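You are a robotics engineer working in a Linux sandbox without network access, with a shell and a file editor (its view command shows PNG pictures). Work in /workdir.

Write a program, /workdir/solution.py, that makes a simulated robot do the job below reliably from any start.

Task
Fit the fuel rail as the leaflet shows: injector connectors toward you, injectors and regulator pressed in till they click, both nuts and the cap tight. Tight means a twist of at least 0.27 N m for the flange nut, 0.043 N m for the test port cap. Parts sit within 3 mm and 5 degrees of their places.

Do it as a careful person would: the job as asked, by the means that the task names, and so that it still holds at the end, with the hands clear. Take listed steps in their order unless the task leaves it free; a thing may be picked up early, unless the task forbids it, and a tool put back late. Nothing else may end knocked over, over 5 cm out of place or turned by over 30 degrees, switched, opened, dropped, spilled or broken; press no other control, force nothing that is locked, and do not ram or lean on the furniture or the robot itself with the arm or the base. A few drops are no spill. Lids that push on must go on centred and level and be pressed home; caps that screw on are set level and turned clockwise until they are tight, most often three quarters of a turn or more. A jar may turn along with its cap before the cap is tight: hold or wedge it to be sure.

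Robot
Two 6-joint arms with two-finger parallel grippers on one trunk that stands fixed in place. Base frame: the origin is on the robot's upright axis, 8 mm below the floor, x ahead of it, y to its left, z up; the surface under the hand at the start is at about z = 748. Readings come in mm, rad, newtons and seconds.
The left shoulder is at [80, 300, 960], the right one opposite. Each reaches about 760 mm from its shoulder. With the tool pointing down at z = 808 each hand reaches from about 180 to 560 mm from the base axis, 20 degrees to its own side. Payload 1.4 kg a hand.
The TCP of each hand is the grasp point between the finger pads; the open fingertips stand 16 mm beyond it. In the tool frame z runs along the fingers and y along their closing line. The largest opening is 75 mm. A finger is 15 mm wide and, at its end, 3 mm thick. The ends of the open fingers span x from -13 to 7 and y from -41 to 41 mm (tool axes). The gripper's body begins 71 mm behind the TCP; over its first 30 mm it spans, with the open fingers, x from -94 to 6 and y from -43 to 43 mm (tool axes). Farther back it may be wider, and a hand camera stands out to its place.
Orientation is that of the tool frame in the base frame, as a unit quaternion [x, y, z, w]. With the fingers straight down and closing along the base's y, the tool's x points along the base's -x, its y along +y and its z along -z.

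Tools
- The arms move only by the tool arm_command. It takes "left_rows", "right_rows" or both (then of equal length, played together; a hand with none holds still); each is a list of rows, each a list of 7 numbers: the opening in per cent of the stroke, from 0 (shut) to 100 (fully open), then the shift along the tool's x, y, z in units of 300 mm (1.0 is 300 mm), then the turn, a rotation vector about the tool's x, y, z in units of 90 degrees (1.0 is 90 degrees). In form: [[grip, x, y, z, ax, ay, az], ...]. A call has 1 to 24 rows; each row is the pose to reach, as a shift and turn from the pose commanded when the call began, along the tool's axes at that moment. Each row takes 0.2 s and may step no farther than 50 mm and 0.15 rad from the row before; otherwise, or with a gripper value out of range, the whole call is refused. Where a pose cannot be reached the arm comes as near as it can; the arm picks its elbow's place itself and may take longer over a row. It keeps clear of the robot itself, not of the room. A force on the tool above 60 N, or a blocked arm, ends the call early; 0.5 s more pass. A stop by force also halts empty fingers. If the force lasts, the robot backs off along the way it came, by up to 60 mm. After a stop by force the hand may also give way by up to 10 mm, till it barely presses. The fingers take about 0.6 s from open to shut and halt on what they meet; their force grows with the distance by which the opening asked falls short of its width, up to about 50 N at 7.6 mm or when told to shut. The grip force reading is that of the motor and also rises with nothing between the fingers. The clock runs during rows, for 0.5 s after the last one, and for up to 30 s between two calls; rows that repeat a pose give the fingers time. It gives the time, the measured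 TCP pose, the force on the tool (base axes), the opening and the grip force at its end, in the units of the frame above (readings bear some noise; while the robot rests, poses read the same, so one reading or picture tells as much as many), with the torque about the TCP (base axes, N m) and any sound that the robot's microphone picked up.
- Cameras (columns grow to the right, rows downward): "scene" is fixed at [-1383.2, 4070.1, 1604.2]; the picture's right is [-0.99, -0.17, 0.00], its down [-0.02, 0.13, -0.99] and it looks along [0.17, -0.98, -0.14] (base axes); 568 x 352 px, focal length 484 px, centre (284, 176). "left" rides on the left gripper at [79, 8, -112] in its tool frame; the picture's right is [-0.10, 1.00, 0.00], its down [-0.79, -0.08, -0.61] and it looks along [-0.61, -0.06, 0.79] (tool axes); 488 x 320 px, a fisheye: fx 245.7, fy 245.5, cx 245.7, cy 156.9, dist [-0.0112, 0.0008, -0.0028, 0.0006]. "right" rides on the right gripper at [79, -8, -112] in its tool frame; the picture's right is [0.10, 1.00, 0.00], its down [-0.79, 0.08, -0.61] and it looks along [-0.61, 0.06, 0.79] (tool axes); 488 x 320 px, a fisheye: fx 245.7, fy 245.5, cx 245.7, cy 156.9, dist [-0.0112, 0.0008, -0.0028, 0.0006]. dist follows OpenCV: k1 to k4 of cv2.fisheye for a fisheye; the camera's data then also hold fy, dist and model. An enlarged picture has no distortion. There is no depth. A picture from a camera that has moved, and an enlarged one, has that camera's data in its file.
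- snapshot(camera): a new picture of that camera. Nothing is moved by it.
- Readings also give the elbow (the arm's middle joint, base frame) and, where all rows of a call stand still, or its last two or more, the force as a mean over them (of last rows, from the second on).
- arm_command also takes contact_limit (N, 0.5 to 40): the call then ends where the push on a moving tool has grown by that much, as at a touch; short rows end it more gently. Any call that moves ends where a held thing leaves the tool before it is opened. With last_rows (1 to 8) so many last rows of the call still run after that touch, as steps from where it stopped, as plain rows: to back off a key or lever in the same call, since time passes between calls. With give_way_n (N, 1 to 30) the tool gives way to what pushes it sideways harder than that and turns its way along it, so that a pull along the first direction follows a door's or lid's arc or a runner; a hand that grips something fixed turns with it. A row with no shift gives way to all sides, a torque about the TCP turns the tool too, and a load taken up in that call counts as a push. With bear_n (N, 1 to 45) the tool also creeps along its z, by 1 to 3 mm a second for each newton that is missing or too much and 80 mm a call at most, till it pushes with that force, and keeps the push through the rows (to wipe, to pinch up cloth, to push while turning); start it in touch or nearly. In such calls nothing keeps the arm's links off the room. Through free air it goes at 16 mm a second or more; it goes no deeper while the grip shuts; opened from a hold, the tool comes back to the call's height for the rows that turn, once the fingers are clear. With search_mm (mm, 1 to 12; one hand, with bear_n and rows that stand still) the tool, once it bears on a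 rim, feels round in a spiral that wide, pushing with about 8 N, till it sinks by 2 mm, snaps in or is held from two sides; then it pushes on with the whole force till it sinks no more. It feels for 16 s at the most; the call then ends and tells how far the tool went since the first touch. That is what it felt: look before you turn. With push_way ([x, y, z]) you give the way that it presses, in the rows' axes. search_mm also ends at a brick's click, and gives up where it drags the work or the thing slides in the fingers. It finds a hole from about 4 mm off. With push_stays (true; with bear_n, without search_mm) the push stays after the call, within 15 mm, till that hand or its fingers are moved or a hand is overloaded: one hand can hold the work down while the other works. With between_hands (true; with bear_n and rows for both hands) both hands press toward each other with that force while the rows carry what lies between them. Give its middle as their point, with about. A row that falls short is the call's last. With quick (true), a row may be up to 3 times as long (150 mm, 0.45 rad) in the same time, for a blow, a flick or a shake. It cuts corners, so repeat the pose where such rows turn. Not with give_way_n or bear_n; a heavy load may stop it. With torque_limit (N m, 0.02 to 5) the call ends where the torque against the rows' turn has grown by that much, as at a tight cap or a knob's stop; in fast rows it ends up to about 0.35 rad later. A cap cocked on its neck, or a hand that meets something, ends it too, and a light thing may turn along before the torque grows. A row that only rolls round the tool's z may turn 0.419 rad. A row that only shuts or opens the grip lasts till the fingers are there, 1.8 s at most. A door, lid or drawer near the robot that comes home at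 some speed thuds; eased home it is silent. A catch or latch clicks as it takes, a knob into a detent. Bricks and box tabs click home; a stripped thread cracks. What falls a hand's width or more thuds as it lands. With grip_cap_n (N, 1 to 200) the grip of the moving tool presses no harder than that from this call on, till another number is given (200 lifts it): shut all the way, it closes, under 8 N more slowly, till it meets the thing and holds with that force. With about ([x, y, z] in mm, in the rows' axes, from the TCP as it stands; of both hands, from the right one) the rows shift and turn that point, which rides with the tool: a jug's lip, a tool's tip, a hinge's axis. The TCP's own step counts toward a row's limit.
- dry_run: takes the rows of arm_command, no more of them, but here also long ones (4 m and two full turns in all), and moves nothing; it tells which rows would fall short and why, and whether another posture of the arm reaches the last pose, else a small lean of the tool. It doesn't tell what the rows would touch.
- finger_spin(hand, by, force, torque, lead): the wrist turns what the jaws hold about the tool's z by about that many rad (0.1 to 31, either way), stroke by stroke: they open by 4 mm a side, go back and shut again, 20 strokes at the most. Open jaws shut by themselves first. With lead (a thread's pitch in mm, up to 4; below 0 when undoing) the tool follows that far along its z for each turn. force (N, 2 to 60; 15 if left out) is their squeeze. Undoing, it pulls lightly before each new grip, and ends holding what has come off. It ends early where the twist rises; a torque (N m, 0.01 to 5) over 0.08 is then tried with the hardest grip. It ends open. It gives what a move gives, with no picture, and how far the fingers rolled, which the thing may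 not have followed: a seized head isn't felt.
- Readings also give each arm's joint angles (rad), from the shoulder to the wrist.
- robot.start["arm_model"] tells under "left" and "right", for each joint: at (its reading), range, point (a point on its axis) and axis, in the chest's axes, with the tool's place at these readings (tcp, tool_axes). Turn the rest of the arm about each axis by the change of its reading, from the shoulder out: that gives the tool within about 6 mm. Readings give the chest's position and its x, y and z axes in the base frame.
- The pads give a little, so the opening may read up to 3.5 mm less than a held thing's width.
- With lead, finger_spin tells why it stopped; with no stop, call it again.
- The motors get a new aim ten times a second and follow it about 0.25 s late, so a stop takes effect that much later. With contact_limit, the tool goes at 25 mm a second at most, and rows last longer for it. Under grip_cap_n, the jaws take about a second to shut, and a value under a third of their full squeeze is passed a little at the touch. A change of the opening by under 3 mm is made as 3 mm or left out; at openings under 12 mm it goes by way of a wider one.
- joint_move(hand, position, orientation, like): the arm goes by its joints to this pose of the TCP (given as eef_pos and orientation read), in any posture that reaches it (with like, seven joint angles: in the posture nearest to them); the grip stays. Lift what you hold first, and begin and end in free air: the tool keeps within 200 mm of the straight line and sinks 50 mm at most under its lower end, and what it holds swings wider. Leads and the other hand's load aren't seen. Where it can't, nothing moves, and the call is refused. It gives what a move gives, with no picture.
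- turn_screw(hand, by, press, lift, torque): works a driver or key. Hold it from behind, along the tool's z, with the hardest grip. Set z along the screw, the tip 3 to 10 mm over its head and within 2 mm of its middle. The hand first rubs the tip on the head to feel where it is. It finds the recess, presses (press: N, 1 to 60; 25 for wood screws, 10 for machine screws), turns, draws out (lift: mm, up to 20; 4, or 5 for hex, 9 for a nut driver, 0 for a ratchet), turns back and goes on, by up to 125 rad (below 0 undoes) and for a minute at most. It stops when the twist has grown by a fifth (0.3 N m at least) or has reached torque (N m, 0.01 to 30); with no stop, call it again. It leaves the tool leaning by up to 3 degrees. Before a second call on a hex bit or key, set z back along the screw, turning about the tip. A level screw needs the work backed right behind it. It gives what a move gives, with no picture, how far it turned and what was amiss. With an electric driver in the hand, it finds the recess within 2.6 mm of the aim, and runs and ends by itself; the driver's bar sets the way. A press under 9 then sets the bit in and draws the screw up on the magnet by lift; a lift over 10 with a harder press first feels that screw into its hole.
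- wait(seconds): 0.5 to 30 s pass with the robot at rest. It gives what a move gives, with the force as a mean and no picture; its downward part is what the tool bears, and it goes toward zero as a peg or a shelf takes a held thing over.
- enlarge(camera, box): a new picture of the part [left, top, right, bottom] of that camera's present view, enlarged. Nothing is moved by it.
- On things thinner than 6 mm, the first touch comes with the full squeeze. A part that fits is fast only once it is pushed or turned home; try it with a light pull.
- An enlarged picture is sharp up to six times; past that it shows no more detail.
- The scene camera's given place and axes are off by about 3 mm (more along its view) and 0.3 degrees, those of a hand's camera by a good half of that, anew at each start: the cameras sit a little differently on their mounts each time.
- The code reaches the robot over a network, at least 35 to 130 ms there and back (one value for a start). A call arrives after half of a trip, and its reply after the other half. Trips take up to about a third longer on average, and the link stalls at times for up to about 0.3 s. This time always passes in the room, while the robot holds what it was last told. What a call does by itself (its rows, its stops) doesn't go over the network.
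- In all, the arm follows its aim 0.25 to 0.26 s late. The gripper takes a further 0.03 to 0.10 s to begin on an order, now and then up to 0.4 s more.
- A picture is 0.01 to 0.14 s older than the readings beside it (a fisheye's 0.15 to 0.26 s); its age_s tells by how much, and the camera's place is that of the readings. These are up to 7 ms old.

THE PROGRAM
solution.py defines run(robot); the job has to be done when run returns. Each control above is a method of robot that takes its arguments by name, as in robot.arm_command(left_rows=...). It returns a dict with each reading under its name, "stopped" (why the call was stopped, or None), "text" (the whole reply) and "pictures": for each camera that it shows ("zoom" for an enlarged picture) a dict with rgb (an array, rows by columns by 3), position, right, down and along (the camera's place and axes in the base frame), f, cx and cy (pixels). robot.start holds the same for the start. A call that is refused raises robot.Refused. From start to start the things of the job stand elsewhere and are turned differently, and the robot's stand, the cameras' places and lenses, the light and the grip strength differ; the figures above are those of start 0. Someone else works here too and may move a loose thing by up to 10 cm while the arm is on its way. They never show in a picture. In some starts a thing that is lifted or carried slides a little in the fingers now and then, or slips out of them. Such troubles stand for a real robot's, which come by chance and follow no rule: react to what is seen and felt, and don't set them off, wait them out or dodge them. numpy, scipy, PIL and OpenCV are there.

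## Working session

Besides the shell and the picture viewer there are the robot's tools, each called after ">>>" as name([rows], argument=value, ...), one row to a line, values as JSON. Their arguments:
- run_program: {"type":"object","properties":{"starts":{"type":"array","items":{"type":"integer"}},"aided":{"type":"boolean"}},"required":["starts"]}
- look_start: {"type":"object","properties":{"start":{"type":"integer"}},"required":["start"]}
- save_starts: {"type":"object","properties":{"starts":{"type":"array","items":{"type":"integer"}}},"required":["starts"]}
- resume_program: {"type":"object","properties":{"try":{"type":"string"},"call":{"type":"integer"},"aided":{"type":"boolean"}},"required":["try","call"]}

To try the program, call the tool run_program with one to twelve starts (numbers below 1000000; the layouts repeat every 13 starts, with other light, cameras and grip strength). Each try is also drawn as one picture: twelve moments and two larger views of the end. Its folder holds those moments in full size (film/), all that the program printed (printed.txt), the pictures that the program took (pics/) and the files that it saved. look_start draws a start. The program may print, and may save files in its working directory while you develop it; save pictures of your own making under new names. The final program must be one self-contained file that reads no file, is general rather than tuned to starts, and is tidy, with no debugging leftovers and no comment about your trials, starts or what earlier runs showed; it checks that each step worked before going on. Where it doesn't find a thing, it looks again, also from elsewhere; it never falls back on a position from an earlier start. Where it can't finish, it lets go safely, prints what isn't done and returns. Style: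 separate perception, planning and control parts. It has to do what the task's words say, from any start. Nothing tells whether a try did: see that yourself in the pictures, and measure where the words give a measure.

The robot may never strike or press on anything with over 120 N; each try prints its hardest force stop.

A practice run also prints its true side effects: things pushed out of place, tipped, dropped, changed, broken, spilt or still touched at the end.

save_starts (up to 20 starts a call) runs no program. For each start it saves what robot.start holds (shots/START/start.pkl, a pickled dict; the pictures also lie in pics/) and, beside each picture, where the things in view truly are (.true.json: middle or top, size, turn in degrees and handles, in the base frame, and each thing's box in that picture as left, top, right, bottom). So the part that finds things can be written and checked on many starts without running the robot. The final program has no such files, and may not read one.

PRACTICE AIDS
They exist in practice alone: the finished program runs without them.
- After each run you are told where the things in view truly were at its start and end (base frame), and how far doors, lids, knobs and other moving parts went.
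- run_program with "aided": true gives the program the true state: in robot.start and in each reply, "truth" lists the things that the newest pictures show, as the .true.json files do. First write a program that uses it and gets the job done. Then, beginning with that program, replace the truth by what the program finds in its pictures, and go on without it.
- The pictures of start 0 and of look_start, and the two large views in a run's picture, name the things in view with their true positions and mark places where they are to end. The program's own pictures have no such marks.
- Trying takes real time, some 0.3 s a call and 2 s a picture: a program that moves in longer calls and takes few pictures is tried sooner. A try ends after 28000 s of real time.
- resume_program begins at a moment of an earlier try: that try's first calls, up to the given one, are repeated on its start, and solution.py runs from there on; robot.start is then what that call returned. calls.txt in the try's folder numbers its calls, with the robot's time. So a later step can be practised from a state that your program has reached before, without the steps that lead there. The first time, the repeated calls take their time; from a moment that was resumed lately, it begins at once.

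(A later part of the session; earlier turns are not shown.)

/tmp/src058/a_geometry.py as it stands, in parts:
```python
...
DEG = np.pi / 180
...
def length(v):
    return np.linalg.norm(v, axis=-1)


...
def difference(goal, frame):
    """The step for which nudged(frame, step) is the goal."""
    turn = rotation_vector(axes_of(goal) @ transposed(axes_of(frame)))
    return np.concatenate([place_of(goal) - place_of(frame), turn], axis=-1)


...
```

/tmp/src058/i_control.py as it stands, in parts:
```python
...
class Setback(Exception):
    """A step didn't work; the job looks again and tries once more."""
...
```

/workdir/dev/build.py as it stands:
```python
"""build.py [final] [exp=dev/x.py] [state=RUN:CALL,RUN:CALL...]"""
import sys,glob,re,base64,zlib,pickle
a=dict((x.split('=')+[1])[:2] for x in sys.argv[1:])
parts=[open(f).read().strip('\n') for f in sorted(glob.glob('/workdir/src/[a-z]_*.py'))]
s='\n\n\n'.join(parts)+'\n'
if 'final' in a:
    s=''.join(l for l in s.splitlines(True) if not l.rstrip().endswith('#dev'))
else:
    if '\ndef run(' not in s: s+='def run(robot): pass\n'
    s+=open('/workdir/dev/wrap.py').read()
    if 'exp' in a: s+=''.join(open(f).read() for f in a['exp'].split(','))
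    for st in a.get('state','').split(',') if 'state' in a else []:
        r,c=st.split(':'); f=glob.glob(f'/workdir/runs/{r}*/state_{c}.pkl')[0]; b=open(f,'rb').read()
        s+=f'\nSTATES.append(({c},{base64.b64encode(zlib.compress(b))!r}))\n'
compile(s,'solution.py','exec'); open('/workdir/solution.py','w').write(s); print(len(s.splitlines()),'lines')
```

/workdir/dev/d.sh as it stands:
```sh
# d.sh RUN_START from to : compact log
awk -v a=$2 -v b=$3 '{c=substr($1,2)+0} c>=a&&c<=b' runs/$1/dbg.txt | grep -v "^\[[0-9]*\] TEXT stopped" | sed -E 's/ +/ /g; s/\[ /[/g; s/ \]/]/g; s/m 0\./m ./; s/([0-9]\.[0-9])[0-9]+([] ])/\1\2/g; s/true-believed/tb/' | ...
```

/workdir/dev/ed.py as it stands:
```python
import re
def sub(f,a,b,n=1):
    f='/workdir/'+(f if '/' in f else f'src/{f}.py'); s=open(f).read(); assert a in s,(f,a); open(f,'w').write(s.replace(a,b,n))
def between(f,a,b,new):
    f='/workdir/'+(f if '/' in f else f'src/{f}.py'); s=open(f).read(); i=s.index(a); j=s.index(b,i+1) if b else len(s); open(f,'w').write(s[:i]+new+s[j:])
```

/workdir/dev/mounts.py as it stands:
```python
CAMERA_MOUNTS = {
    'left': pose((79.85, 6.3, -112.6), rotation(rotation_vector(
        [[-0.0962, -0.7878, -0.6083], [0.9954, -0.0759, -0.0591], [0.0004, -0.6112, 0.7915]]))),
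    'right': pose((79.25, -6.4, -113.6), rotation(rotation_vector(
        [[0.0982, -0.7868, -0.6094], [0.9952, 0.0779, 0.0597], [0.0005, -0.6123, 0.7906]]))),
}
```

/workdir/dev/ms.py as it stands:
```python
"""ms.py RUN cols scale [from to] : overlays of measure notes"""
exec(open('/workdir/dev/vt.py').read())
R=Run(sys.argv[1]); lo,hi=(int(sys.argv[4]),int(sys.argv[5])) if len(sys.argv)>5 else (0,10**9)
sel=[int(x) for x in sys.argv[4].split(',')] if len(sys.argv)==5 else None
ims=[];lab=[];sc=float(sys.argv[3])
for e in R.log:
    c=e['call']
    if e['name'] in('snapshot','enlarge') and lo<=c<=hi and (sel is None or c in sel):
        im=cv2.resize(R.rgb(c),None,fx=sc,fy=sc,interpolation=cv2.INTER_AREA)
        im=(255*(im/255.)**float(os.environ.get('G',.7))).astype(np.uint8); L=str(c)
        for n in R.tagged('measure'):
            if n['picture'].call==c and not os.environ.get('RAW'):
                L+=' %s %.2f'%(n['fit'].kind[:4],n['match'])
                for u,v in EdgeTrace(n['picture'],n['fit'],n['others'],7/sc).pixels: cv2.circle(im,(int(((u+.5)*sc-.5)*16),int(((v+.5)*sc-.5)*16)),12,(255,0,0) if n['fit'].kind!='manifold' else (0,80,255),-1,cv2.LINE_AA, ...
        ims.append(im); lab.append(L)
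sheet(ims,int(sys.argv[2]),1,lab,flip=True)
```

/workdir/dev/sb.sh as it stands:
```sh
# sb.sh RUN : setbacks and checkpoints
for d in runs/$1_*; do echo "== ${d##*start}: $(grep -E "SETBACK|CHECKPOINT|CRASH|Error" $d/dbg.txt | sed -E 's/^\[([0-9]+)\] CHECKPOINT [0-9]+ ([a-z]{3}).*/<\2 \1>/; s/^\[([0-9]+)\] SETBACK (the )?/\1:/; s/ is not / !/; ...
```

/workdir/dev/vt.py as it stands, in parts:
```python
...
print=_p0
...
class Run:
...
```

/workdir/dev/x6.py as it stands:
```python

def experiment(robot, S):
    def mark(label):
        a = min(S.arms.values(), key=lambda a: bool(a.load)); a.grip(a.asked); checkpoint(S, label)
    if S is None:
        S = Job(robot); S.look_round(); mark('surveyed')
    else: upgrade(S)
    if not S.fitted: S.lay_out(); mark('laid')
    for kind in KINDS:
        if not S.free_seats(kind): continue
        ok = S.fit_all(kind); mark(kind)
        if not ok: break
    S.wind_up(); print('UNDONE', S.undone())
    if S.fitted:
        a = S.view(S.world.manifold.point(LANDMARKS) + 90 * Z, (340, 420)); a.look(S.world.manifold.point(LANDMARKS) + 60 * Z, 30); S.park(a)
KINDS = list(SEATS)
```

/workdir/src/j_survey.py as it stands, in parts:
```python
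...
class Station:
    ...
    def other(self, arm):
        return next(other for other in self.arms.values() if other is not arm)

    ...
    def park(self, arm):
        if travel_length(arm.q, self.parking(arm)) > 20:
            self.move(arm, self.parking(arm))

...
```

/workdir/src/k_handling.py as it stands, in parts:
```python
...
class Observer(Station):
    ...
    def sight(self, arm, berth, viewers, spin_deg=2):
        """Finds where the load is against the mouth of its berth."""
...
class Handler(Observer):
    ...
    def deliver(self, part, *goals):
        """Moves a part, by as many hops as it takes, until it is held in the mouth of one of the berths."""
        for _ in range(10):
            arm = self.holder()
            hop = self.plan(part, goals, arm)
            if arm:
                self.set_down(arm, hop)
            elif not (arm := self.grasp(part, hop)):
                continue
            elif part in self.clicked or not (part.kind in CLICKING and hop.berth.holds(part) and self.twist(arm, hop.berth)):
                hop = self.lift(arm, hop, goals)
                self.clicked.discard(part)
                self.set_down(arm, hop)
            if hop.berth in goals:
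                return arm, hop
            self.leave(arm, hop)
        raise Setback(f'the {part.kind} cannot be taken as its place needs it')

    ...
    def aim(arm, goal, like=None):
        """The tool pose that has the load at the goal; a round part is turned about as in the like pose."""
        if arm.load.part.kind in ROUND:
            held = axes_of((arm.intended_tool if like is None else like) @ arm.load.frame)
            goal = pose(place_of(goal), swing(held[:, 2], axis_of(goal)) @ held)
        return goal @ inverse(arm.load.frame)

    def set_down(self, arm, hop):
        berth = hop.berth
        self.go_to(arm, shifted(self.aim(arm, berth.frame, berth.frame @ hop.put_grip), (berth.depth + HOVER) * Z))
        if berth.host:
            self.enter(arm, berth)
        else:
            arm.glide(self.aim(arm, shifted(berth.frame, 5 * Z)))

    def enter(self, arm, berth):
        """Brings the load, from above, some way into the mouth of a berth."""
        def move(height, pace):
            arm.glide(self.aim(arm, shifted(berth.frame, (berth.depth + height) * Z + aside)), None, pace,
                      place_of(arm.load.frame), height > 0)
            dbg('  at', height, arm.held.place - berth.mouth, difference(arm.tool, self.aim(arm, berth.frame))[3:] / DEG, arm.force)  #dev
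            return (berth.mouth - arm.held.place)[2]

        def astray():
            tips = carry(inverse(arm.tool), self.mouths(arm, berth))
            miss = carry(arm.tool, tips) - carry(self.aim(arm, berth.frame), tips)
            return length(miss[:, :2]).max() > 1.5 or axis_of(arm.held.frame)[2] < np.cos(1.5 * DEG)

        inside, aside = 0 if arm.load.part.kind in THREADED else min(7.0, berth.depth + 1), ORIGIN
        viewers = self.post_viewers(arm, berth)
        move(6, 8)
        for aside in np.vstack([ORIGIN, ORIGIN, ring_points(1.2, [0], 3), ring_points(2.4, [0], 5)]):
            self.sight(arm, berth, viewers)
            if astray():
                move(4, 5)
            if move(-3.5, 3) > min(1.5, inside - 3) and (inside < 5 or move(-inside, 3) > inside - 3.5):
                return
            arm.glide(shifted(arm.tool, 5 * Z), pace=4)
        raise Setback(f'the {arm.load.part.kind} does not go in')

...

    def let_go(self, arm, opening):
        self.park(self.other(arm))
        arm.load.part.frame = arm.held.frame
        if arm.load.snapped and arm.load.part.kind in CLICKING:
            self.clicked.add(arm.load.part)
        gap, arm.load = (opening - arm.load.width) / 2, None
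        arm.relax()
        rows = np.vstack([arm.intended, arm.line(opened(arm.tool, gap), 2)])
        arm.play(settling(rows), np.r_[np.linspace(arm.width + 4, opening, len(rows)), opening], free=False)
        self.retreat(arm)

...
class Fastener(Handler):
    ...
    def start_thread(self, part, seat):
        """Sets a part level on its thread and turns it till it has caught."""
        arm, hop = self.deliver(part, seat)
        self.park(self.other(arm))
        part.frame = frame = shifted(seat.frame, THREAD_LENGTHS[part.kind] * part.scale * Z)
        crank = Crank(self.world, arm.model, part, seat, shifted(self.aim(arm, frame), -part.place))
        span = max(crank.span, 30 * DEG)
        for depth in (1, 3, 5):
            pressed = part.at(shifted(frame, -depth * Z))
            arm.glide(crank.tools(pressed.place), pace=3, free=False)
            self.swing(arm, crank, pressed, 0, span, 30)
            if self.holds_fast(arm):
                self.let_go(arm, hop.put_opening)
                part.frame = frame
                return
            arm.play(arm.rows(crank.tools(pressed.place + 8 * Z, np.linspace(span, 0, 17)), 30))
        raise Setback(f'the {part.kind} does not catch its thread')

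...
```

```bash
cd /workdir; grep -n "LIFT" src/*.py | cut -c1-120; grep -l "would meet\|thud, thud" runs/05[89]*/dbg.txt runs/06*/dbg.txt | while read f; do echo $f; grep -B2 -A1 "would meet" $f | cut -c1-190; done
```

```text
src/h_grasping.py:4:BACK_OFF, HOVER, LIFT = 40.0, 14.0, 24.0
src/h_grasping.py:151:        stops = np.stack([opened(takes, rows[:, -1]), takes @ pose(-BACK_OFF / 2 * Z), takes, shif
src/k_handling.py:217:        stops = np.stack([tool, opened(tool, (hop.take_opening - hop.width) / 2), shifted(tool, LI
src/k_handling.py:281:        arm.glide(shifted(arm.tool, LIFT * Z), pace=5)
runs/058_start88/dbg.txt
runs/058_start91/dbg.txt
[136] patch [ 215.   -600.    767.49] 22 82 22
[139] patch [ 740.   -425.    767.49] 16 60 16
[142] TEXT None ["left hand out of reach, approached as far as the arm can: row 9 (row 9: the arm would meet the robot's body; short by 4.0 mm and 0.017 rad)"]
[142] patch [215.   400.   767.49] 11 44 0
runs/058_start92/dbg.txt
[1067]   way [-30.64  25.71   0.  ] 15.5 5.6 5.7
[1067]  shove [-32.71 105.89  55.06] [-30.64  25.71   0.  ] 5.6 [-35.3   38.18   0.  ] driver true-believed [-5.78  5.68 -4.38] yaw -74 tilt 1
[1069] TEXT None ["right hand out of reach, approached as far as the arm can: row 5 (row 5: the arm would meet the robot's body; short by 12.0 mm and 0.052 rad)"]
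[1069] SETBACK the right arm was stopped: out of reach
runs/058_start98/dbg.txt
[747] SETBACK the nut does not catch its thread
[748]  crank left 112.5 45.0
[749] TEXT None ['left hand out of reach, approached as far as the arm can: row 14 (row 14: the arm would meet the other arm; short by 23.0 mm and 0.035 rad)']
[749] SETBACK the left arm was stopped: out of reach
[750]  crank left 112.5 45.0
[751] TEXT None ['left hand out of reach, approached as far as the arm can: row 1 (row 1: the arm would meet the other arm; short by 13.0 mm and 0.035 rad)']
[751] SETBACK the left arm was stopped: out of reach
[752] TEXT None ['right hand out of reach, approached as far as the arm can: row 3 (row 3: the arm would meet the other arm; short by 3.0 mm and 0.0 rad)']
[760]    see  nut m 0.82 n 213 [-0.42 -0.15 -5.64] [-0.45  0.73  0.36]
runs/060_start116/dbg.txt
[377]   lowered [0.77 0.15 1.57] [-7.2  7.2  3.3]
[378]   press 14 [-0.02  1.29 -3.    0.64  0.1  -0.13] [-7.3  5.5 19.1] 21.1
[379] TEXT None ['left hand out of reach, approached as far as the arm can: row 1 (row 1: the arm would meet the other arm; short by 4.0 mm and 0.017 rad)']
[379] SETBACK the left arm was stopped: out of reach 
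```

```bash
cd /workdir && cat > /tmp/e.py <<'EOF'
exec(open('/workdir/dev/ed.py').read())
sub('k_handling','''                self.set_down(arm, hop)
            if hop.berth in goals:
''','''                self.set_down(arm, hop)
            self.park(self.other(arm))
            if hop.berth in goals:
''')
sub('k_handling','''        arm, hop = self.deliver(part, seat)
        self.park(self.other(arm))
''','''        arm, hop = self.deliver(part, seat)
''')
sub('k_handling','''    def let_go(self, arm, opening):
        self.park(self.other(arm))
''','''    def let_go(self, arm, opening):
''')
sub('k_handling','''            self.sight(arm, berth, viewers)
            if astray():
''','''            self.sight(arm, berth, viewers)
            if length(difference(self.aim(arm, berth.frame), arm.tool)[3:]) > 12 * DEG:
                raise Setback(f'the {arm.load.part.kind} has turned in the fingers')
            if astray():
''')
EOF
python3 /tmp/e.py; grep -n "let_go" src/*.py | cut -c1-110; python3 dev/build.py exp=dev/x6.py
```

```text
src/k_handling.py:311:        self.let_go(arm, hop.put_opening)
src/k_handling.py:416:    def let_go(self, arm, opening):
src/k_handling.py:434:        self.let_go(arm, opening)
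src/k_handling.py:507:                self.let_go(arm, hop.put_opening)
src/l_job.py:40:            self.let_go(arm, hop.put_opening)
src/l_job.py:58:        self.let_go(arm, hop.put_opening)
src/l_job.py:64:        self.let_go(arm, hop.put_opening)
src/l_job.py:74:        self.let_go(arm, hop.put_opening)
src/l_job.py:234:        self.let_go(arm, arm.width + 12)
3713 lines
```

>>> run_program(starts=[118,119,120,121,122,123,124,125,110])

```text
start 118: the program ran to its end; ended at 3330 s after 1371 calls; force stops 0; side effects: none; picture: runs/061_start118/film.png
truly, at the start (base frame, mm): injector seal middle [285.0, 106.0, 771.0], turned -85.0 degrees; injector seal middle [347.0, 111.0, 771.0], turned -85.0 degrees; injector seal middle [408.0, 117.0, 771.0], turned -85.0 degrees; injector seal middle [469.0, 122.0, 771.0], turned -85.0 degrees; fuel rail middle [313.0, -208.0, 762.0], turned -79.0 degrees; rail spacer middle [261.0, -496.0, 772.0], turned -88.0 degrees; rail spacer middle [322.0, -494.0, 772.0], turned -88.0 degrees; green injector middle [448.0, -65.0, 757.0], turned 136.0 degrees; green injector middle [247.0, 159.0, 749.0], turned -55.0 degrees; green injector middle [554.0, -199.0, 754.0], turned 13.0 degrees; green injector middle [527.0, 129.0, 749.0], turned 170.0 degrees; flange nut middle [263.0, -562.0, 763.0], turned -88.0 degrees; flange nut middle [325.0, -560.0, 763.0], turned -88.0 degrees; pressure regulator middle [570.0, -440.0, 757.0], turned -36.0 degrees; test port cap middle [391.0, -557.0, 767.0], turned -88.0 degrees; injector block middle [380.0, 78.0, 752.0], turned -85.0 degrees
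truly, at the end (base frame, mm): injector seal middle [415.0, -296.0, 811.0], turned -177.0 degrees; injector seal middle [411.0, -383.0, 811.0], turned 72.0 degrees; injector seal middle [418.0, -209.0, 811.0], turned -123.0 degrees; injector seal middle [422.0, -122.0, 811.0], turned -153.0 degrees; fuel rail middle [438.0, -243.0, 883.0], turned -92.0 degrees; rail spacer middle [457.0, -342.0, 861.0], turned -152.0 degrees; rail spacer middle [463.0, -167.0, 861.0], turned -61.0 degrees; green injector middle [413.0, -122.0, 836.0], turned -93.0 degrees; green injector middle [406.0, -296.0, 836.0], turned -91.0 degrees; green injector middle [403.0, -383.0, 836.0], turned -91.0 degrees; green injector middle [410.0, -209.0, 836.0], turned -89.0 degrees; flange nut middle [456.0, -342.0, 882.0], turned -161.0 degrees; flange nut middle [463.0, -167.0, 882.0], turned 20.0 degrees; pressure regulator middle [410.0, -407.0, 921.0], turned -26.0 degrees; test port cap middle [422.0, -99.0, 906.0], turned -140.0 degrees; rail parts block middle [354.0, -526.0, 753.0], turned -88.0 degrees
UNDONE []

start 119: the program ran to its end; ended at 2585 s after 1152 calls; force stops 0; side effects: none; picture: runs/061_start119/film.png
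truly, at the start (base frame, mm): injector seal middle [534.0, 360.0, 763.0], turned -77.0 degrees; injector seal middle [588.0, 372.0, 763.0], turned -77.0 degrees; injector seal middle [643.0, 384.0, 763.0], turned -77.0 degrees; injector seal middle [698.0, 396.0, 763.0], turned -77.0 degrees; fuel rail middle [373.0, 100.0, 755.0], turned -91.0 degrees; rail spacer middle [360.0, -251.0, 764.0], turned -93.0 degrees; rail spacer middle [416.0, -254.0, 764.0], turned -93.0 degrees; green injector middle [463.0, 378.0, 743.0], turned 165.0 degrees; green injector middle [578.0, 92.0, 776.0], turned 178.0 degrees; flange nut middle [357.0, -311.0, 756.0], turned -93.0 degrees; flange nut middle [413.0, -314.0, 756.0], turned -93.0 degrees; pressure regulator middle [495.0, -158.0, 758.0], turned 164.0 degrees; test port cap middle [474.0, -317.0, 760.0], turned -93.0 degrees; rail parts block middle [443.0, -285.0, 747.0], turned -93.0 degrees; nut driver middle [417.0, -436.0, 802.0], turned -93.0 degrees
truly, at the end (base frame, mm): injector seal middle [501.0, -111.0, 800.0], turned -49.0 degrees; injector seal middle [521.0, 127.0, 800.0], turned -21.0 degrees; injector seal middle [514.0, 47.0, 800.0], turned -126.0 degrees; injector seal middle [508.0, -32.0, 800.0], turned -93.0 degrees; fuel rail middle [532.0, 16.0, 866.0], turned -95.0 degrees; rail spacer middle [543.0, -75.0, 846.0], turned -140.0 degrees; rail spacer middle [556.0, 83.0, 846.0], turned -125.0 degrees; green injector middle [493.0, -111.0, 823.0], turned -95.0 degrees; green injector middle [513.0, 127.0, 823.0], turned -93.0 degrees; green injector middle [506.0, 48.0, 823.0], turned -94.0 degrees; green injector middle [500.0, -31.0, 823.0], turned -95.0 degrees; flange nut middle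 [543.0, -75.0, 865.0], turned 12.0 degrees; flange nut middle [557.0, 84.0, 865.0], turned 11.0 degrees; pressure regulator middle [500.0, -133.0, 900.0], turned -54.0 degrees; test port cap middle [523.0, 147.0, 887.0], turned -151.0 degrees; nut driver middle [417.0, -436.0, 802.0], turned -93.0 degrees
UNDONE []

start 120: the program ran to its end; ended at 2648 s after 1160 calls; force stops 0; side effects: none; picture: runs/061_start120/film.png
truly, at the start (base frame, mm): injector seal middle [431.0, 234.0, 763.0], turned -67.0 degrees; injector seal middle [486.0, 257.0, 763.0], turned -67.0 degrees; injector seal middle [541.0, 281.0, 763.0], turned -67.0 degrees; injector seal middle [596.0, 304.0, 763.0], turned -67.0 degrees; fuel rail middle [395.0, -80.0, 754.0], turned -95.0 degrees; rail spacer middle [345.0, -320.0, 764.0], turned -91.0 degrees; rail spacer middle [404.0, -322.0, 764.0], turned -91.0 degrees; green injector middle [570.0, 87.0, 750.0], turned -110.0 degrees; green injector middle [667.0, 279.0, 741.0], turned -152.0 degrees; green injector middle [289.0, 255.0, 741.0], turned -180.0 degrees; green injector middle [511.0, 334.0, 741.0], turned -9.0 degrees; flange nut middle [343.0, -384.0, 755.0], turned -91.0 degrees; flange nut middle [403.0, -385.0, 755.0], turned -91.0 degrees; pressure regulator middle [469.0, -327.0, 767.0], turned -91.0 degrees; test port cap middle [468.0, -387.0, 759.0], turned -91.0 degrees; rail parts block middle [433.0, -354.0, 745.0], turned -91.0 degrees
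truly, at the end (base frame, mm): injector seal middle [492.0, -210.0, 802.0], turned -43.0 degrees; injector seal middle [491.0, -125.0, 802.0], turned -104.0 degrees; injector seal middle [488.0, 44.0, 802.0], turned -59.0 degrees; injector seal middle [490.0, -41.0, 802.0], turned -134.0 degrees; fuel rail middle [511.0, -73.0, 872.0], turned -89.0 degrees; rail spacer middle [532.0, 2.0, 851.0], turned -149.0 degrees; green injector middle [483.0, -126.0, 826.0], turned -88.0 degrees; green injector middle [482.0, -41.0, 826.0], turned -91.0 degrees; green injector middle [484.0, -210.0, 826.0], turned -87.0 degrees; green injector middle [480.0, 44.0, 826.0], turned -90.0 degrees; flange nut middle [533.0, -167.0, 871.0], turned 28.0 degrees; flange nut middle [531.0, 2.0, 871.0], turned 48.0 degrees; pressure regulator middle [492.0, -233.0, 909.0], turned -48.0 degrees; test port cap middle [488.0, 65.0, 894.0], turned 52.0 degrees; nut driver middle [465.0, -521.0, 804.0], turned -88.0 degrees; rail parts block middle [433.0, -354.0, 745.0], turned -91.0 degrees
UNDONE []

start 121: the program ran to its end; ended at 3122 s after 1347 calls; force stops 0; side effects: none; picture: runs/061_start121/film.png
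truly, at the start (base frame, mm): injector seal middle [388.0, 308.0, 780.0], turned -90.0 degrees; injector seal middle [452.0, 308.0, 780.0], turned -90.0 degrees; injector seal middle [516.0, 309.0, 780.0], turned -90.0 degrees; injector seal middle [581.0, 309.0, 780.0], turned -90.0 degrees; fuel rail middle [409.0, -25.0, 770.0], turned -91.0 degrees; rail spacer middle [393.0, -276.0, 780.0], turned -90.0 degrees; rail spacer middle [457.0, -275.0, 780.0], turned -90.0 degrees; green injector middle [318.0, 208.0, 756.0], turned 155.0 degrees; green injector middle [485.0, 404.0, 756.0], turned -41.0 degrees; flange nut middle [394.0, -344.0, 771.0], turned -90.0 degrees; flange nut middle [458.0, -343.0, 771.0], turned -90.0 degrees; pressure regulator middle [580.0, -206.0, 774.0], turned -41.0 degrees; test port cap middle [527.0, -343.0, 775.0], turned -90.0 degrees; rail parts block middle [489.0, -309.0, 760.0], turned -90.0 degrees; nut driver middle [462.0, -475.0, 823.0], turned -104.0 degrees; nut driver stand middle [462.0, -475.0, 764.0], turned -104.0 degrees
truly, at the end (base frame, mm): injector seal middle [521.0, -155.0, 821.0], turned -135.0 degrees; injector seal middle [518.0, 118.0, 822.0], turned 151.0 degrees; injector seal middle [520.0, -63.0, 821.0], turned -135.0 degrees; injector seal middle [520.0, 26.0, 821.0], turned -120.0 degrees; fuel rail middle [542.0, -7.0, 897.0], turned -90.0 degrees; green injector middle [512.0, -155.0, 847.0], turned -88.0 degrees; green injector middle [511.0, -64.0, 847.0], turned -89.0 degrees; green injector middle [510.0, 117.0, 847.0], turned -88.0 degrees; green injector middle [511.0, 27.0, 847.0], turned -91.0 degrees; flange nut middle [565.0, -109.0, 896.0], turned -135.0 degrees; flange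 nut middle [564.0, 73.0, 896.0], turned -88.0 degrees; pressure regulator middle [521.0, -180.0, 936.0], turned -158.0 degrees; test port cap middle [519.0, 141.0, 920.0], turned 50.0 degrees; nut driver middle [461.0, -474.0, 823.0], turned -104.0 degrees; nut driver stand middle [461.0, -474.0, 764.0], turned -104.0 degrees; rail parts block middle [489.0, -309.0, 760.0], turned -90.0 degrees
UNDONE []

start 122: the program ran to its end; ended at 3339 s after 1433 calls; force stops 0; side effects: none; picture: runs/061_start122/film.png
truly, at the start (base frame, mm): injector seal middle [417.0, 251.0, 761.0], turned -79.0 degrees; injector seal middle [472.0, 262.0, 761.0], turned -79.0 degrees; injector seal middle [527.0, 272.0, 761.0], turned -79.0 degrees; injector seal middle [582.0, 283.0, 761.0], turned -79.0 degrees; fuel rail middle [459.0, -45.0, 753.0], turned 91.0 degrees; rail spacer middle [502.0, -302.0, 762.0], turned -92.0 degrees; rail spacer middle [558.0, -304.0, 762.0], turned -92.0 degrees; green injector middle [373.0, -51.0, 741.0], turned -58.0 degrees; green injector middle [694.0, 284.0, 741.0], turned 1.0 degrees; green injector middle [446.0, 343.0, 741.0], turned -48.0 degrees; flange nut middle [499.0, -361.0, 754.0], turned -92.0 degrees; flange nut middle [555.0, -364.0, 754.0], turned -92.0 degrees; pressure regulator middle [610.0, -254.0, 748.0], turned -102.0 degrees; test port cap middle [616.0, -366.0, 758.0], turned -92.0 degrees; nut driver middle [513.0, -484.0, 800.0], turned -79.0 degrees; nut driver stand middle [513.0, -484.0, 747.0], turned -79.0 degrees
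truly, at the end (base frame, mm): injector seal middle [569.0, -154.0, 798.0], turned -162.0 degrees; injector seal middle [560.0, 84.0, 798.0], turned -59.0 degrees; injector seal middle [566.0, -75.0, 798.0], turned -118.0 degrees; injector seal middle [563.0, 3.0, 798.0], turned -118.0 degrees; fuel rail middle [583.0, -24.0, 864.0], turned -88.0 degrees; rail spacer middle [606.0, -114.0, 843.0], turned -43.0 degrees; rail spacer middle [600.0, 45.0, 843.0], turned -43.0 degrees; green injector middle [561.0, -155.0, 820.0], turned -90.0 degrees; green injector middle [555.0, 3.0, 820.0], turned -86.0 degrees; green injector middle [558.0, -75.0, 820.0], turned -90.0 degrees; green injector middle [552.0, 82.0, 820.0], turned -85.0 degrees; flange nut middle [607.0, -114.0, 863.0], turned -26.0 degrees; flange nut middle [600.0, 45.0, 863.0], turned -50.0 degrees; pressure regulator middle [570.0, -175.0, 898.0], turned 135.0 degrees; test port cap middle [558.0, 104.0, 884.0], turned 51.0 degrees; nut driver middle [513.0, -484.0, 800.0], turned -78.0 degrees
UNDONE []

start 123: the program ran to its end; ended at 2668 s after 1251 calls; force stops 0; side effects: none; picture: runs/061_start123/film.png
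truly, at the start (base frame, mm): injector seal middle [431.0, 266.0, 778.0], turned -93.0 degrees; injector seal middle [488.0, 263.0, 778.0], turned -93.0 degrees; injector seal middle [545.0, 259.0, 778.0], turned -93.0 degrees; fuel rail middle [352.0, -77.0, 769.0], turned -94.0 degrees; rail spacer middle [446.0, -305.0, 778.0], turned -100.0 degrees; rail spacer middle [502.0, -315.0, 778.0], turned -100.0 degrees; green injector middle [454.0, 39.0, 758.0], turned -152.0 degrees; green injector middle [506.0, 121.0, 765.0], turned 82.0 degrees; green injector middle [522.0, 341.0, 757.0], turned 71.0 degrees; flange nut middle [435.0, -365.0, 770.0], turned -100.0 degrees; flange nut middle [491.0, -375.0, 770.0], turned -100.0 degrees; pressure regulator middle [674.0, -151.0, 764.0], turned 3.0 degrees; test port cap middle [552.0, -385.0, 774.0], turned -100.0 degrees; injector block middle [514.0, 228.0, 760.0], turned -93.0 degrees; rail parts block middle [524.0, -350.0, 761.0], turned -100.0 degrees
truly, at the end (base frame, mm): injector seal middle [513.0, -186.0, 815.0], turned -109.0 degrees; injector seal middle [520.0, -105.0, 815.0], turned -125.0 degrees; injector seal middle [531.0, 56.0, 815.0], turned -75.0 degrees; injector seal middle [525.0, -24.0, 815.0], turned -34.0 degrees; fuel rail middle [543.0, -56.0, 882.0], turned -94.0 degrees; rail spacer middle [557.0, -149.0, 861.0], turned -109.0 degrees; rail spacer middle [568.0, 13.0, 861.0], turned -79.0 degrees; green injector middle [518.0, -24.0, 838.0], turned -96.0 degrees; green injector middle [512.0, -105.0, 838.0], turned -93.0 degrees; green injector middle [523.0, 57.0, 838.0], turned -92.0 degrees; green injector middle [506.0, -185.0, 838.0], turned -92.0 degrees; flange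 nut middle [556.0, -148.0, 881.0], turned 115.0 degrees; flange nut middle [568.0, 13.0, 881.0], turned 101.0 degrees; pressure regulator middle [512.0, -207.0, 917.0], turned 12.0 degrees; test port cap middle [532.0, 77.0, 903.0], turned 71.0 degrees; nut driver middle [466.0, -514.0, 817.0], turned -130.0 degrees
UNDONE []

start 124: the program ran to its end; ended at 3250 s after 1362 calls; force stops 0; side effects: none; picture: runs/061_start124/film.png
truly, at the start (base frame, mm): injector seal middle [378.0, 291.0, 772.0], turned -85.0 degrees; injector seal middle [437.0, 296.0, 772.0], turned -85.0 degrees; injector seal middle [496.0, 302.0, 772.0], turned -85.0 degrees; injector seal middle [555.0, 307.0, 772.0], turned -85.0 degrees; fuel rail middle [414.0, -12.0, 763.0], turned -80.0 degrees; rail spacer middle [407.0, -294.0, 772.0], turned -82.0 degrees; rail spacer middle [466.0, -285.0, 772.0], turned -82.0 degrees; green injector middle [523.0, 182.0, 754.0], turned 50.0 degrees; green injector middle [657.0, 174.0, 750.0], turned -102.0 degrees; green injector middle [496.0, 364.0, 750.0], turned -145.0 degrees; green injector middle [385.0, 383.0, 750.0], turned 118.0 degrees; flange nut middle [416.0, -356.0, 764.0], turned -82.0 degrees; flange nut middle [475.0, -348.0, 764.0], turned -82.0 degrees; pressure regulator middle [684.0, -131.0, 759.0], turned 2.0 degrees; test port cap middle [538.0, -339.0, 768.0], turned -82.0 degrees; injector block middle [469.0, 265.0, 754.0], turned -85.0 degrees
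truly, at the end (base frame, mm): injector seal middle [543.0, -146.0, 810.0], turned -85.0 degrees; injector seal middle [520.0, 104.0, 810.0], turned -84.0 degrees; injector seal middle [535.0, -63.0, 810.0], turned -99.0 degrees; injector seal middle [528.0, 21.0, 810.0], turned -99.0 degrees; fuel rail middle [550.0, -9.0, 880.0], turned -85.0 degrees; rail spacer middle [580.0, -101.0, 858.0], turned -128.0 degrees; rail spacer middle [565.0, 67.0, 858.0], turned -114.0 degrees; green injector middle [527.0, -64.0, 834.0], turned -82.0 degrees; green injector middle [511.0, 103.0, 834.0], turned -85.0 degrees; green injector middle [519.0, 20.0, 834.0], turned -83.0 degrees; green injector middle [534.0, -147.0, 834.0], turned -85.0 degrees; flange nut middle [580.0, -101.0, 879.0], turned -98.0 degrees; flange nut middle [565.0, 66.0, 879.0], turned -93.0 degrees; pressure regulator middle [544.0, -169.0, 916.0], turned -4.0 degrees; test port cap middle [518.0, 125.0, 902.0], turned -121.0 degrees; nut driver middle [547.0, -473.0, 812.0], turned -87.0 degrees
UNDONE []

start 125: the program ran to its end; ended at 1207 s after 524 calls; force stops 1, the hardest at 68 N; side effects: fr injector3 is still touched; picture: runs/061_start125/film.png
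truly, at the start (base frame, mm): injector seal middle [392.0, 172.0, 771.0], turned -92.0 degrees; injector seal middle [449.0, 171.0, 771.0], turned -92.0 degrees; injector seal middle [506.0, 169.0, 771.0], turned -92.0 degrees; injector seal middle [563.0, 168.0, 771.0], turned -92.0 degrees; fuel rail middle [374.0, -123.0, 762.0], turned -100.0 degrees; rail spacer middle [349.0, -365.0, 771.0], turned -93.0 degrees; rail spacer middle [406.0, -368.0, 771.0], turned -93.0 degrees; green injector middle [606.0, 44.0, 753.0], turned 46.0 degrees; green injector middle [431.0, 259.0, 750.0], turned 160.0 degrees; green injector middle [635.0, -160.0, 753.0], turned -16.0 degrees; green injector middle [636.0, 229.0, 750.0], turned 111.0 degrees; flange nut middle [346.0, -426.0, 763.0], turned -93.0 degrees; flange nut middle [403.0, -428.0, 763.0], turned -93.0 degrees; pressure regulator middle [467.0, -374.0, 774.0], turned -93.0 degrees; test port cap middle [465.0, -431.0, 767.0], turned -93.0 degrees; rail parts block middle [433.0, -399.0, 754.0], turned -93.0 degrees
truly, at the end (base frame, mm): injector seal middle [502.0, -275.0, 808.0], turned -163.0 degrees; injector seal middle [504.0, -194.0, 808.0], turned 149.0 degrees; injector seal middle [507.0, -113.0, 809.0], turned -135.0 degrees; injector seal middle [508.0, -34.0, 808.0], turned -77.0 degrees; fuel rail middle [374.0, -123.0, 762.0], turned -100.0 degrees; rail spacer middle [349.0, -365.0, 771.0], turned -93.0 degrees; rail spacer middle [406.0, -368.0, 771.0], turned -93.0 degrees; green injector middle [606.0, 44.0, 753.0], turned 46.0 degrees; green injector middle [431.0, 259.0, 750.0], turned 160.0 degrees; green injector middle [501.0, -33.0, 831.0], turned -91.0 degrees; green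 injector middle [498.0, -109.0, 836.0], turned -123.0 degrees; flange nut middle [346.0, -426.0, 763.0], turned -93.0 degrees; flange nut middle [403.0, -428.0, 763.0], turned -93.0 degrees; pressure regulator middle [467.0, -374.0, 774.0], turned -93.0 degrees; test port cap middle [465.0, -431.0, 767.0], turned -93.0 degrees; injector block middle [476.0, 137.0, 753.0], turned -92.0 degrees
UNDONE ['3 injector', '2 spacer', '1 rail', '2 nut', '1 cap', '1 regulator']
CRASH <run_path>.Setback: the right arm refused: row 1 steps farther than a row can; nothing moved

start 110: the program ran to its end; ended at 2639 s after 1188 calls; force stops 0; side effects: none; picture: runs/061_start110/film.png
truly, at the start (base frame, mm): injector seal middle [431.0, 266.0, 778.0], turned -93.0 degrees; injector seal middle [488.0, 263.0, 778.0], turned -93.0 degrees; injector seal middle [545.0, 259.0, 778.0], turned -93.0 degrees; fuel rail middle [352.0, -77.0, 769.0], turned -94.0 degrees; rail spacer middle [445.0, -305.0, 778.0], turned -100.0 degrees; rail spacer middle [502.0, -315.0, 778.0], turned -100.0 degrees; green injector middle [455.0, 39.0, 758.0], turned -151.0 degrees; green injector middle [507.0, 123.0, 764.0], turned 84.0 degrees; green injector middle [523.0, 340.0, 757.0], turned 73.0 degrees; flange nut middle [435.0, -365.0, 770.0], turned -100.0 degrees; flange nut middle [491.0, -375.0, 770.0], turned -100.0 degrees; pressure regulator middle [658.0, -184.0, 766.0], turned -15.0 degrees; test port cap middle [552.0, -385.0, 774.0], turned -100.0 degrees; injector block middle [514.0, 228.0, 760.0], turned -93.0 degrees; rail parts block middle [524.0, -350.0, 761.0], turned -100.0 degrees
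truly, at the end (base frame, mm): injector seal middle [514.0, -186.0, 815.0], turned -168.0 degrees; injector seal middle [519.0, -105.0, 815.0], turned 176.0 degrees; injector seal middle [531.0, 57.0, 815.0], turned -168.0 degrees; injector seal middle [526.0, -25.0, 815.0], turned -154.0 degrees; fuel rail middle [543.0, -56.0, 882.0], turned -94.0 degrees; rail spacer middle [556.0, -149.0, 861.0], turned -94.0 degrees; rail spacer middle [568.0, 13.0, 861.0], turned -64.0 degrees; green injector middle [518.0, -24.0, 838.0], turned -94.0 degrees; green injector middle [506.0, -185.0, 838.0], turned -96.0 degrees; green injector middle [523.0, 56.0, 838.0], turned -92.0 degrees; green injector middle [512.0, -105.0, 838.0], turned -94.0 degrees; flange nut middle [556.0, -148.0, 881.0], turned 175.0 degrees; flange nut middle [568.0, 13.0, 881.0], turned 153.0 degrees; pressure regulator middle [512.0, -208.0, 917.0], turned 159.0 degrees; test port cap middle [532.0, 77.0, 903.0], turned 86.0 degrees; nut driver middle [466.0, -515.0, 817.0], turned -130.0 degrees
UNDONE []
```

```bash
cd /workdir; bash dev/sb.sh 061; bash dev/d.sh 061_start125 440 530 | grep -vE "see manifold" | cut -c1-170 | tail -70
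```

```text
== 110: <sur 132>;<lai 150>;<sea 291>;412:injector !where it was ;417:injector !where it was ;475:injector !where it was ;<inj 506>;<spa 552>;<rai 583>;<nut 1011>;<cap 1128>;<reg 1184>;
== 118: <sur 142>;145:injector !where it was ;157:injector !where it was ;167:injector !where it was ;270:right stop stopped in row 6 (right han;<lai 291>;404:seal !where it was ;424:noway seal ;<sea 492>;505:fingers meet something beside injector;518:fingers meet something beside injector;<inj 817>;<spa 871>;<rai 904>;927:right stop stopped in row 6 (right han;<nut 1229>;<cap 1332>;<reg 1364>;
== 119: <sur 132>;170:right arm cannot reach there ;<lai 176>;213:seal !where it was ;<sea 348>;<inj 543>;<spa 591>;<rai 625>;<nut 983>;<cap 1091>;<reg 1147>;
== 120: <sur 141>;<lai 160>;<sea 299>;<inj 550>;<spa 602>;<rai 633>;<nut 1014>;<cap 1129>;<reg 1156>;
== 121: <sur 137>;154:noway injector ;<lai 337>;<sea 486>;<inj 730>;<spa 780>;<rai 814>;<nut 1170>;<cap 1275>;1307:right arm cannot reach there ;<reg 1343>;
== 122: <sur 136>;136:noway injector ;285:injector cannot be pushed ;287:injector cannot be pushed ;289:injector cannot be pushed ;291:injector cannot be pushed ;<lai 335>;<sea 474>;766:right arm cannot reach there ;<inj 805>;<spa 853>;<rai 904>;<nut 1256>;<cap 1358>;1371:regulator !between fingers ;<reg 1429>;
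== 123: <sur 136>;<lai 137>;211:left stop stopped in row 2 (left hand);<sea 295>;<inj 532>;<spa 577>;<rai 610>;<nut 1078>;<cap 1201>;<reg 1247>;
== 124: <sur 130>;152:regulator !where it was ;157:noway regulator ;<lai 343>;<sea 498>;549:injector !where it was ;627:injector !where it was ;<inj 781>;<spa 828>;<rai 862>;<nut 1228>;<cap 1328>;<reg 1357>;
== 125: <sur 137>;137:noway injector ;<lai 200>;<sea 337>;475:right arm refused: row 1 steps farther;476:left stop stopped in row 7 (left hand);477:right arm refused: row 1 steps farther;478:right arm refused: row 1 steps farther;478:right arm refused: row 1 steps farther;478:right arm refused: row 1 steps farther;478:right arm refused: row 1 steps farther;478:right arm refused: row 1 steps farther;478:right arm refused: row 1 steps farther;478:right arm refused: row 1 steps farther;478:right arm refused: row 1 steps farther;478:right arm refused: row 1 steps farther;478:right arm refused: row 1 steps farther;478:right arm refused: row 1 steps farther;<inj 479>;
[445] at 6 [-0.4 -0.4 5.2] [0.5 0.3 -0.4] [-0.3 2.3 2.4]
[446] wider 0.6 0.68
[447] see held injector m .78 n 645 [0.3 0.3 0.0] [0.4 -0.6 1.2]
[447] sight [1.2 0.9 6.3] None
[448] at 4 [-0.4 0.0 3.6] [0.0 -0.1 -0.1] [-0.2 0.7 -1.7]
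[449] at -3.5 [-0.1 -0.0 -2.8] [-0.1 -0.0 -0.0] [-2.6 4.2 2.8]
[450] at -7.0 [0.4 -0.2 -6.7] [0.0 -0.1 0.0] [0.2 -1.1 2.]
[452] lowered [0.4 -0.6 3.2] [-3.3 4.5 3.7]
[455] wider 0.5 0.60
[455] see injector m .70 n 296 [0.1 -0.2 2.6] [1.7 0.2 -0.0]
[455] plan injector 1.3 Rw22@0,47(14/0>15/0)
[459] wider 0.6 0.62
[459] see injector m .64 n 453 [0.5 -0.1 0.2] [-0.9 0.9 -2.2]
[460] room 9.0 0.2 [-0.1 0.8 -0.1]
[462] see injector m .71 n 472 [-0.5 0.4 -0.1] [0.0 0.0 0.1]
[465] at grip [-3.1 -0.7 -0.4] [-7. -4.8 -0.8]
[466] gripped 19.4 19.9 [0.7 0.3 -1.3] [-6.2 -3.0 0.5]
[472] wider 0.5 0.67
[472] see held injector m .66 n 689 [0.0 -0.0 1.9] [-1.4 1.1 -5.3]
[472] sight [0.1 -0.4 -13.1] None
[473] twisted 19 [-0.5 0.4 5.3 -0.2 -0.1 -10.7]
[475] wider 0.2 0.35
[475] see held injector m .71 n 392 [0.0 0.0 -0.0] [0.7 -0.0 3.7]
[475] sight [-0.4 0.7 -12.3] None
[475] SETBACK the right arm refused: row 1 steps farther than a row can; nothing moved 
[475] plan injector 1.2 Rw22@0,47(14/0>14/1)
[476] SETBACK the left arm was stopped: stopped in row 7 (left hand): the force on the tool passed its limit at 68 N (the readings are from after the 
[476] plan injector 2.0 Rw22@0,47(14/0>14/1)
[477] SETBACK the right arm refused: row 1 steps farther than a row can; nothing moved 
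[478] plan injector 1.9 Rw22@0,47(14/0>14/1)boss Rw40@-8,38(19/0>19/0)
[478] SETBACK the right arm refused: row 1 steps farther than a row can; nothing moved 
[478] plan injector 2.1 Rw22@0,47(14/0>14/1)boss Rw22@2,51(15/0>15/0)
[478] SETBACK the right arm refused: row 1 steps farther than a row can; nothing moved 
[478] plan injector 2.1 Rw22@0,47(14/0>14/1)boss Rw22@0,47(29/0>29/0)
[478] SETBACK the right arm refused: row 1 steps farther than a row can; nothing moved 
[478] plan injector 2.2 Rw22@0,47(14/0>14/1)
[478] SETBACK the right arm refused: row 1 steps farther than a row can; nothing moved 
[478] plan injector 2.2 Rw22@0,47(14/0>14/1)boss Rw22@2,52(29/0>29/0)
[478] SETBACK the right arm refused: row 1 steps farther than a row can; nothing moved 
[478] plan injector 2.3 Rw22@0,47(14/0>14/1)boss Rw22@0,47(29/0>29/0)
[478] SETBACK the right arm refused: row 1 steps farther than a row can; nothing moved 
[478] plan injector 2.3 Rw22@0,47(14/0>14/1)boss Rw22@0,47(29/0>29/0)
[478] SETBACK the right arm refused: row 1 steps farther than a row can; nothing moved 
[478] plan injector 2.3 Rw22@0,47(14/0>14/1)boss Rw22@0,47(29/0>29/0)
[478] SETBACK the right arm refused: row 1 steps farther than a row can; nothing moved 
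[478] plan injector 2.3 Rw22@0,47(14/0>14/1)boss Rw22@0,47(29/0>29/0)
[478] SETBACK the right arm refused: row 1 steps farther than a row can; nothing moved 
[478] plan injector 2.5 Rw22@0,47(14/0>14/1)
[478] SETBACK the right arm refused: row 1 steps farther than a row can; nothing moved 
[478] plan injector 2.5 Rw22@0,47(14/0>14/1)boss Rw22@2,52(29/0>29/0)
[478] SETBACK the right arm refused: row 1 steps farther than a row can; nothing moved 
[479] CHECKPOINT 479 injector cpu 294
[479] plan injector 1.7 Rw22@0,47(14/0>14/0)
[479] UNDONE ['3 injector', '2 spacer', '1 rail', '2 nut', '1 cap', '1 regulator']
[479] le "solution.py", line 3712, in experiment
[479] wall 1725 cpu 297 calls wall 1048
```

```bash
cd /workdir && cat dev/rd.py | head -20; cat > /tmp/t.py <<'EOF'
exec(open('/workdir/dev/vt.py').read())
R=Run('061_start125')
for e in R.log:
    if 463<=e['call']<=479 and e['name']=='arm_command':
        r=e['reply']; k=[k for k in e['kw'] if 'rows' in k][0]
        print(e['call'],k[0],len(e['kw'][k]),'L',np.array(r['left_eef_pos']).round(),np.array(r['left_force']).round(),'R',np.array(r['right_eef_pos']).round(),np.array(r['right_force']).round(),np.array(r['right_wrist_torque']),np.array(r['right_joint angles']))
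print(R.by[476]['reply']['text'][:700])
EOF
python3 /tmp/t.py; RAW=1 python3 dev/ms.py 061_start125 4 0.6 462,467,470,471,472,474,475
```

```text
"""rd.py RUN from to : readings per call"""
import pickle,sys,glob,numpy as np
log,_=pickle.load(open(glob.glob(f'/workdir/runs/{sys.argv[1]}*')[0]+'/log.pkl','rb'))
for e in log:
    if int(sys.argv[2])<=e['call']<=int(sys.argv[3]) and e['name']=='arm_command':
        s='left' if 'left_rows' in e['kw'] else 'right'; r=e['reply']; R=np.array(e['kw'][s+'_rows'])
        print(e['call'],s[0],len(R),'%.1f>%.1f'%(R[0,0]*.75,R[-1,0]*.75),e['kw'].get('grip_cap_n',''),r[s+'_eef_pos'],'F',r[s+'_force'],'w',r[s+'_width'],r[s+'_grip_force'],'STOP'*bool(r['stopped']))
463 r 7 L [ 306.  419. 1040.] [ 1. -0. -2.] R [ 502. -112.  850.] [3. 1. 0.] [-0.08  0.02 -0.07] [0.4  0.92 0.   0.99 1.21 1.83 1.44]
464 r 3 L [ 306.  419. 1040.] [ 0. -0. -2.] R [ 502. -110.  852.] [-8. -4.  0.] [ 0.   -0.03  0.04] [0.41 0.92 0.   0.98 1.22 1.83 1.44]
465 r 3 L [ 306.  419. 1040.] [ 0. -0. -2.] R [ 505. -108.  852.] [-7. -5. -1.] [ 0.03 -0.02  0.06] [0.41 0.93 0.   0.96 1.22 1.83 1.44]
466 r 3 L [ 306.  419. 1040.] [ 1. -1. -2.] R [ 504. -110.  853.] [-7. -4.  0.] [ 0.    0.04 -0.05] [0.41 0.93 0.   0.95 1.23 1.83 1.44]
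468 l 14 L [ 332.   45. 1007.] [ 2. -4.  2.] R [ 505. -109.  853.] [-6. -3. -0.] [-0.01 -0.01 -0.01] [0.41 0.93 0.   0.95 1.23 1.83 1.44]
469 l 13 L [372. -76. 908.] [-2.  3. -0.] R [ 504. -110.  853.] [-6. -3.  0.] [ 0.01 -0.07 -0.04] [0.41 0.93 0.   0.95 1.23 1.83 1.44]
473 r 20 L [ 366. -100.  916.] [  4. -11.  -4.] R [ 504. -113.  855.] [ 5. 12.  2.] [-1.83  0.   -1.98] [0.39 0.82 0.   1.15 0.92 1.67 0.46]
476 l 22 L [372. -39. 927.] [-2. -5.  0.] R [ 501. -110.  856.] [5. 4. 3.] [-0.57  0.53 -0.73] [0.4  0.82 0.   1.15 0.98 1.74 0.85]
477 l 21 L [ 291.  419. 1041.] [-1. -2. -2.] R [ 502. -112.  856.] [2. 1. 0.] [ 0.07  0.04 -0.04] [0.39 0.82 0.   1.15 0.97 1.73 0.77]
478 l 4 L [ 308.  419. 1040.] [-3. -1. -4.] R [ 502. -112.  856.] [1. 1. 0.] [-0.02  0.01 -0.06] [0.39 0.82 0.   1.15 0.97 1.73 0.77]
479 l 3 L [ 308.  419. 1040.] [-4. -1. -4.] R [ 501. -112.  856.] [2. 1. 2.] [-0.02  0.04 -0.02] [0.39 0.82 0.   1.15 0.97 1.73 0.77]
t: 1133.5
left_eef_pos: [371.5, -39.1, 927.2]
left_orientation: [-0.144, 0.931, -0.282, 0.18]
left_force: [-2.4, -5.0, 0.4]
left_wrist_torque: [0.18, -0.03, -0.17]
left_width: 74.8
left_grip_force: 1.3
left_joint angles: [0.716, 0.271, 0.0, 1.902, 0.29, 1.485, 1.051]
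left_elbow: [128.1, 240.9, 1214.0]
right_eef_pos: [501.3, -109.9, 855.7]
right_orientation: [0.232, 0.965, -0.011, 0.125]
right_force: [4.8, 4.3, 2.6]
right_wrist_torque: [-0.57, 0.53, -0.73]
right_width: 19.4
right_grip_force: 58.5
right_joint angles: [0.396, 0.82, 0.0, 1.15, 0.979, 1.735, 0.85]
right_elbow: [257.1, -217.9, 1139.9]
left joints allow a turn about the tool's z of: [3.142, -0.873]
chest position: [-0.0, -0.0, 959.
```

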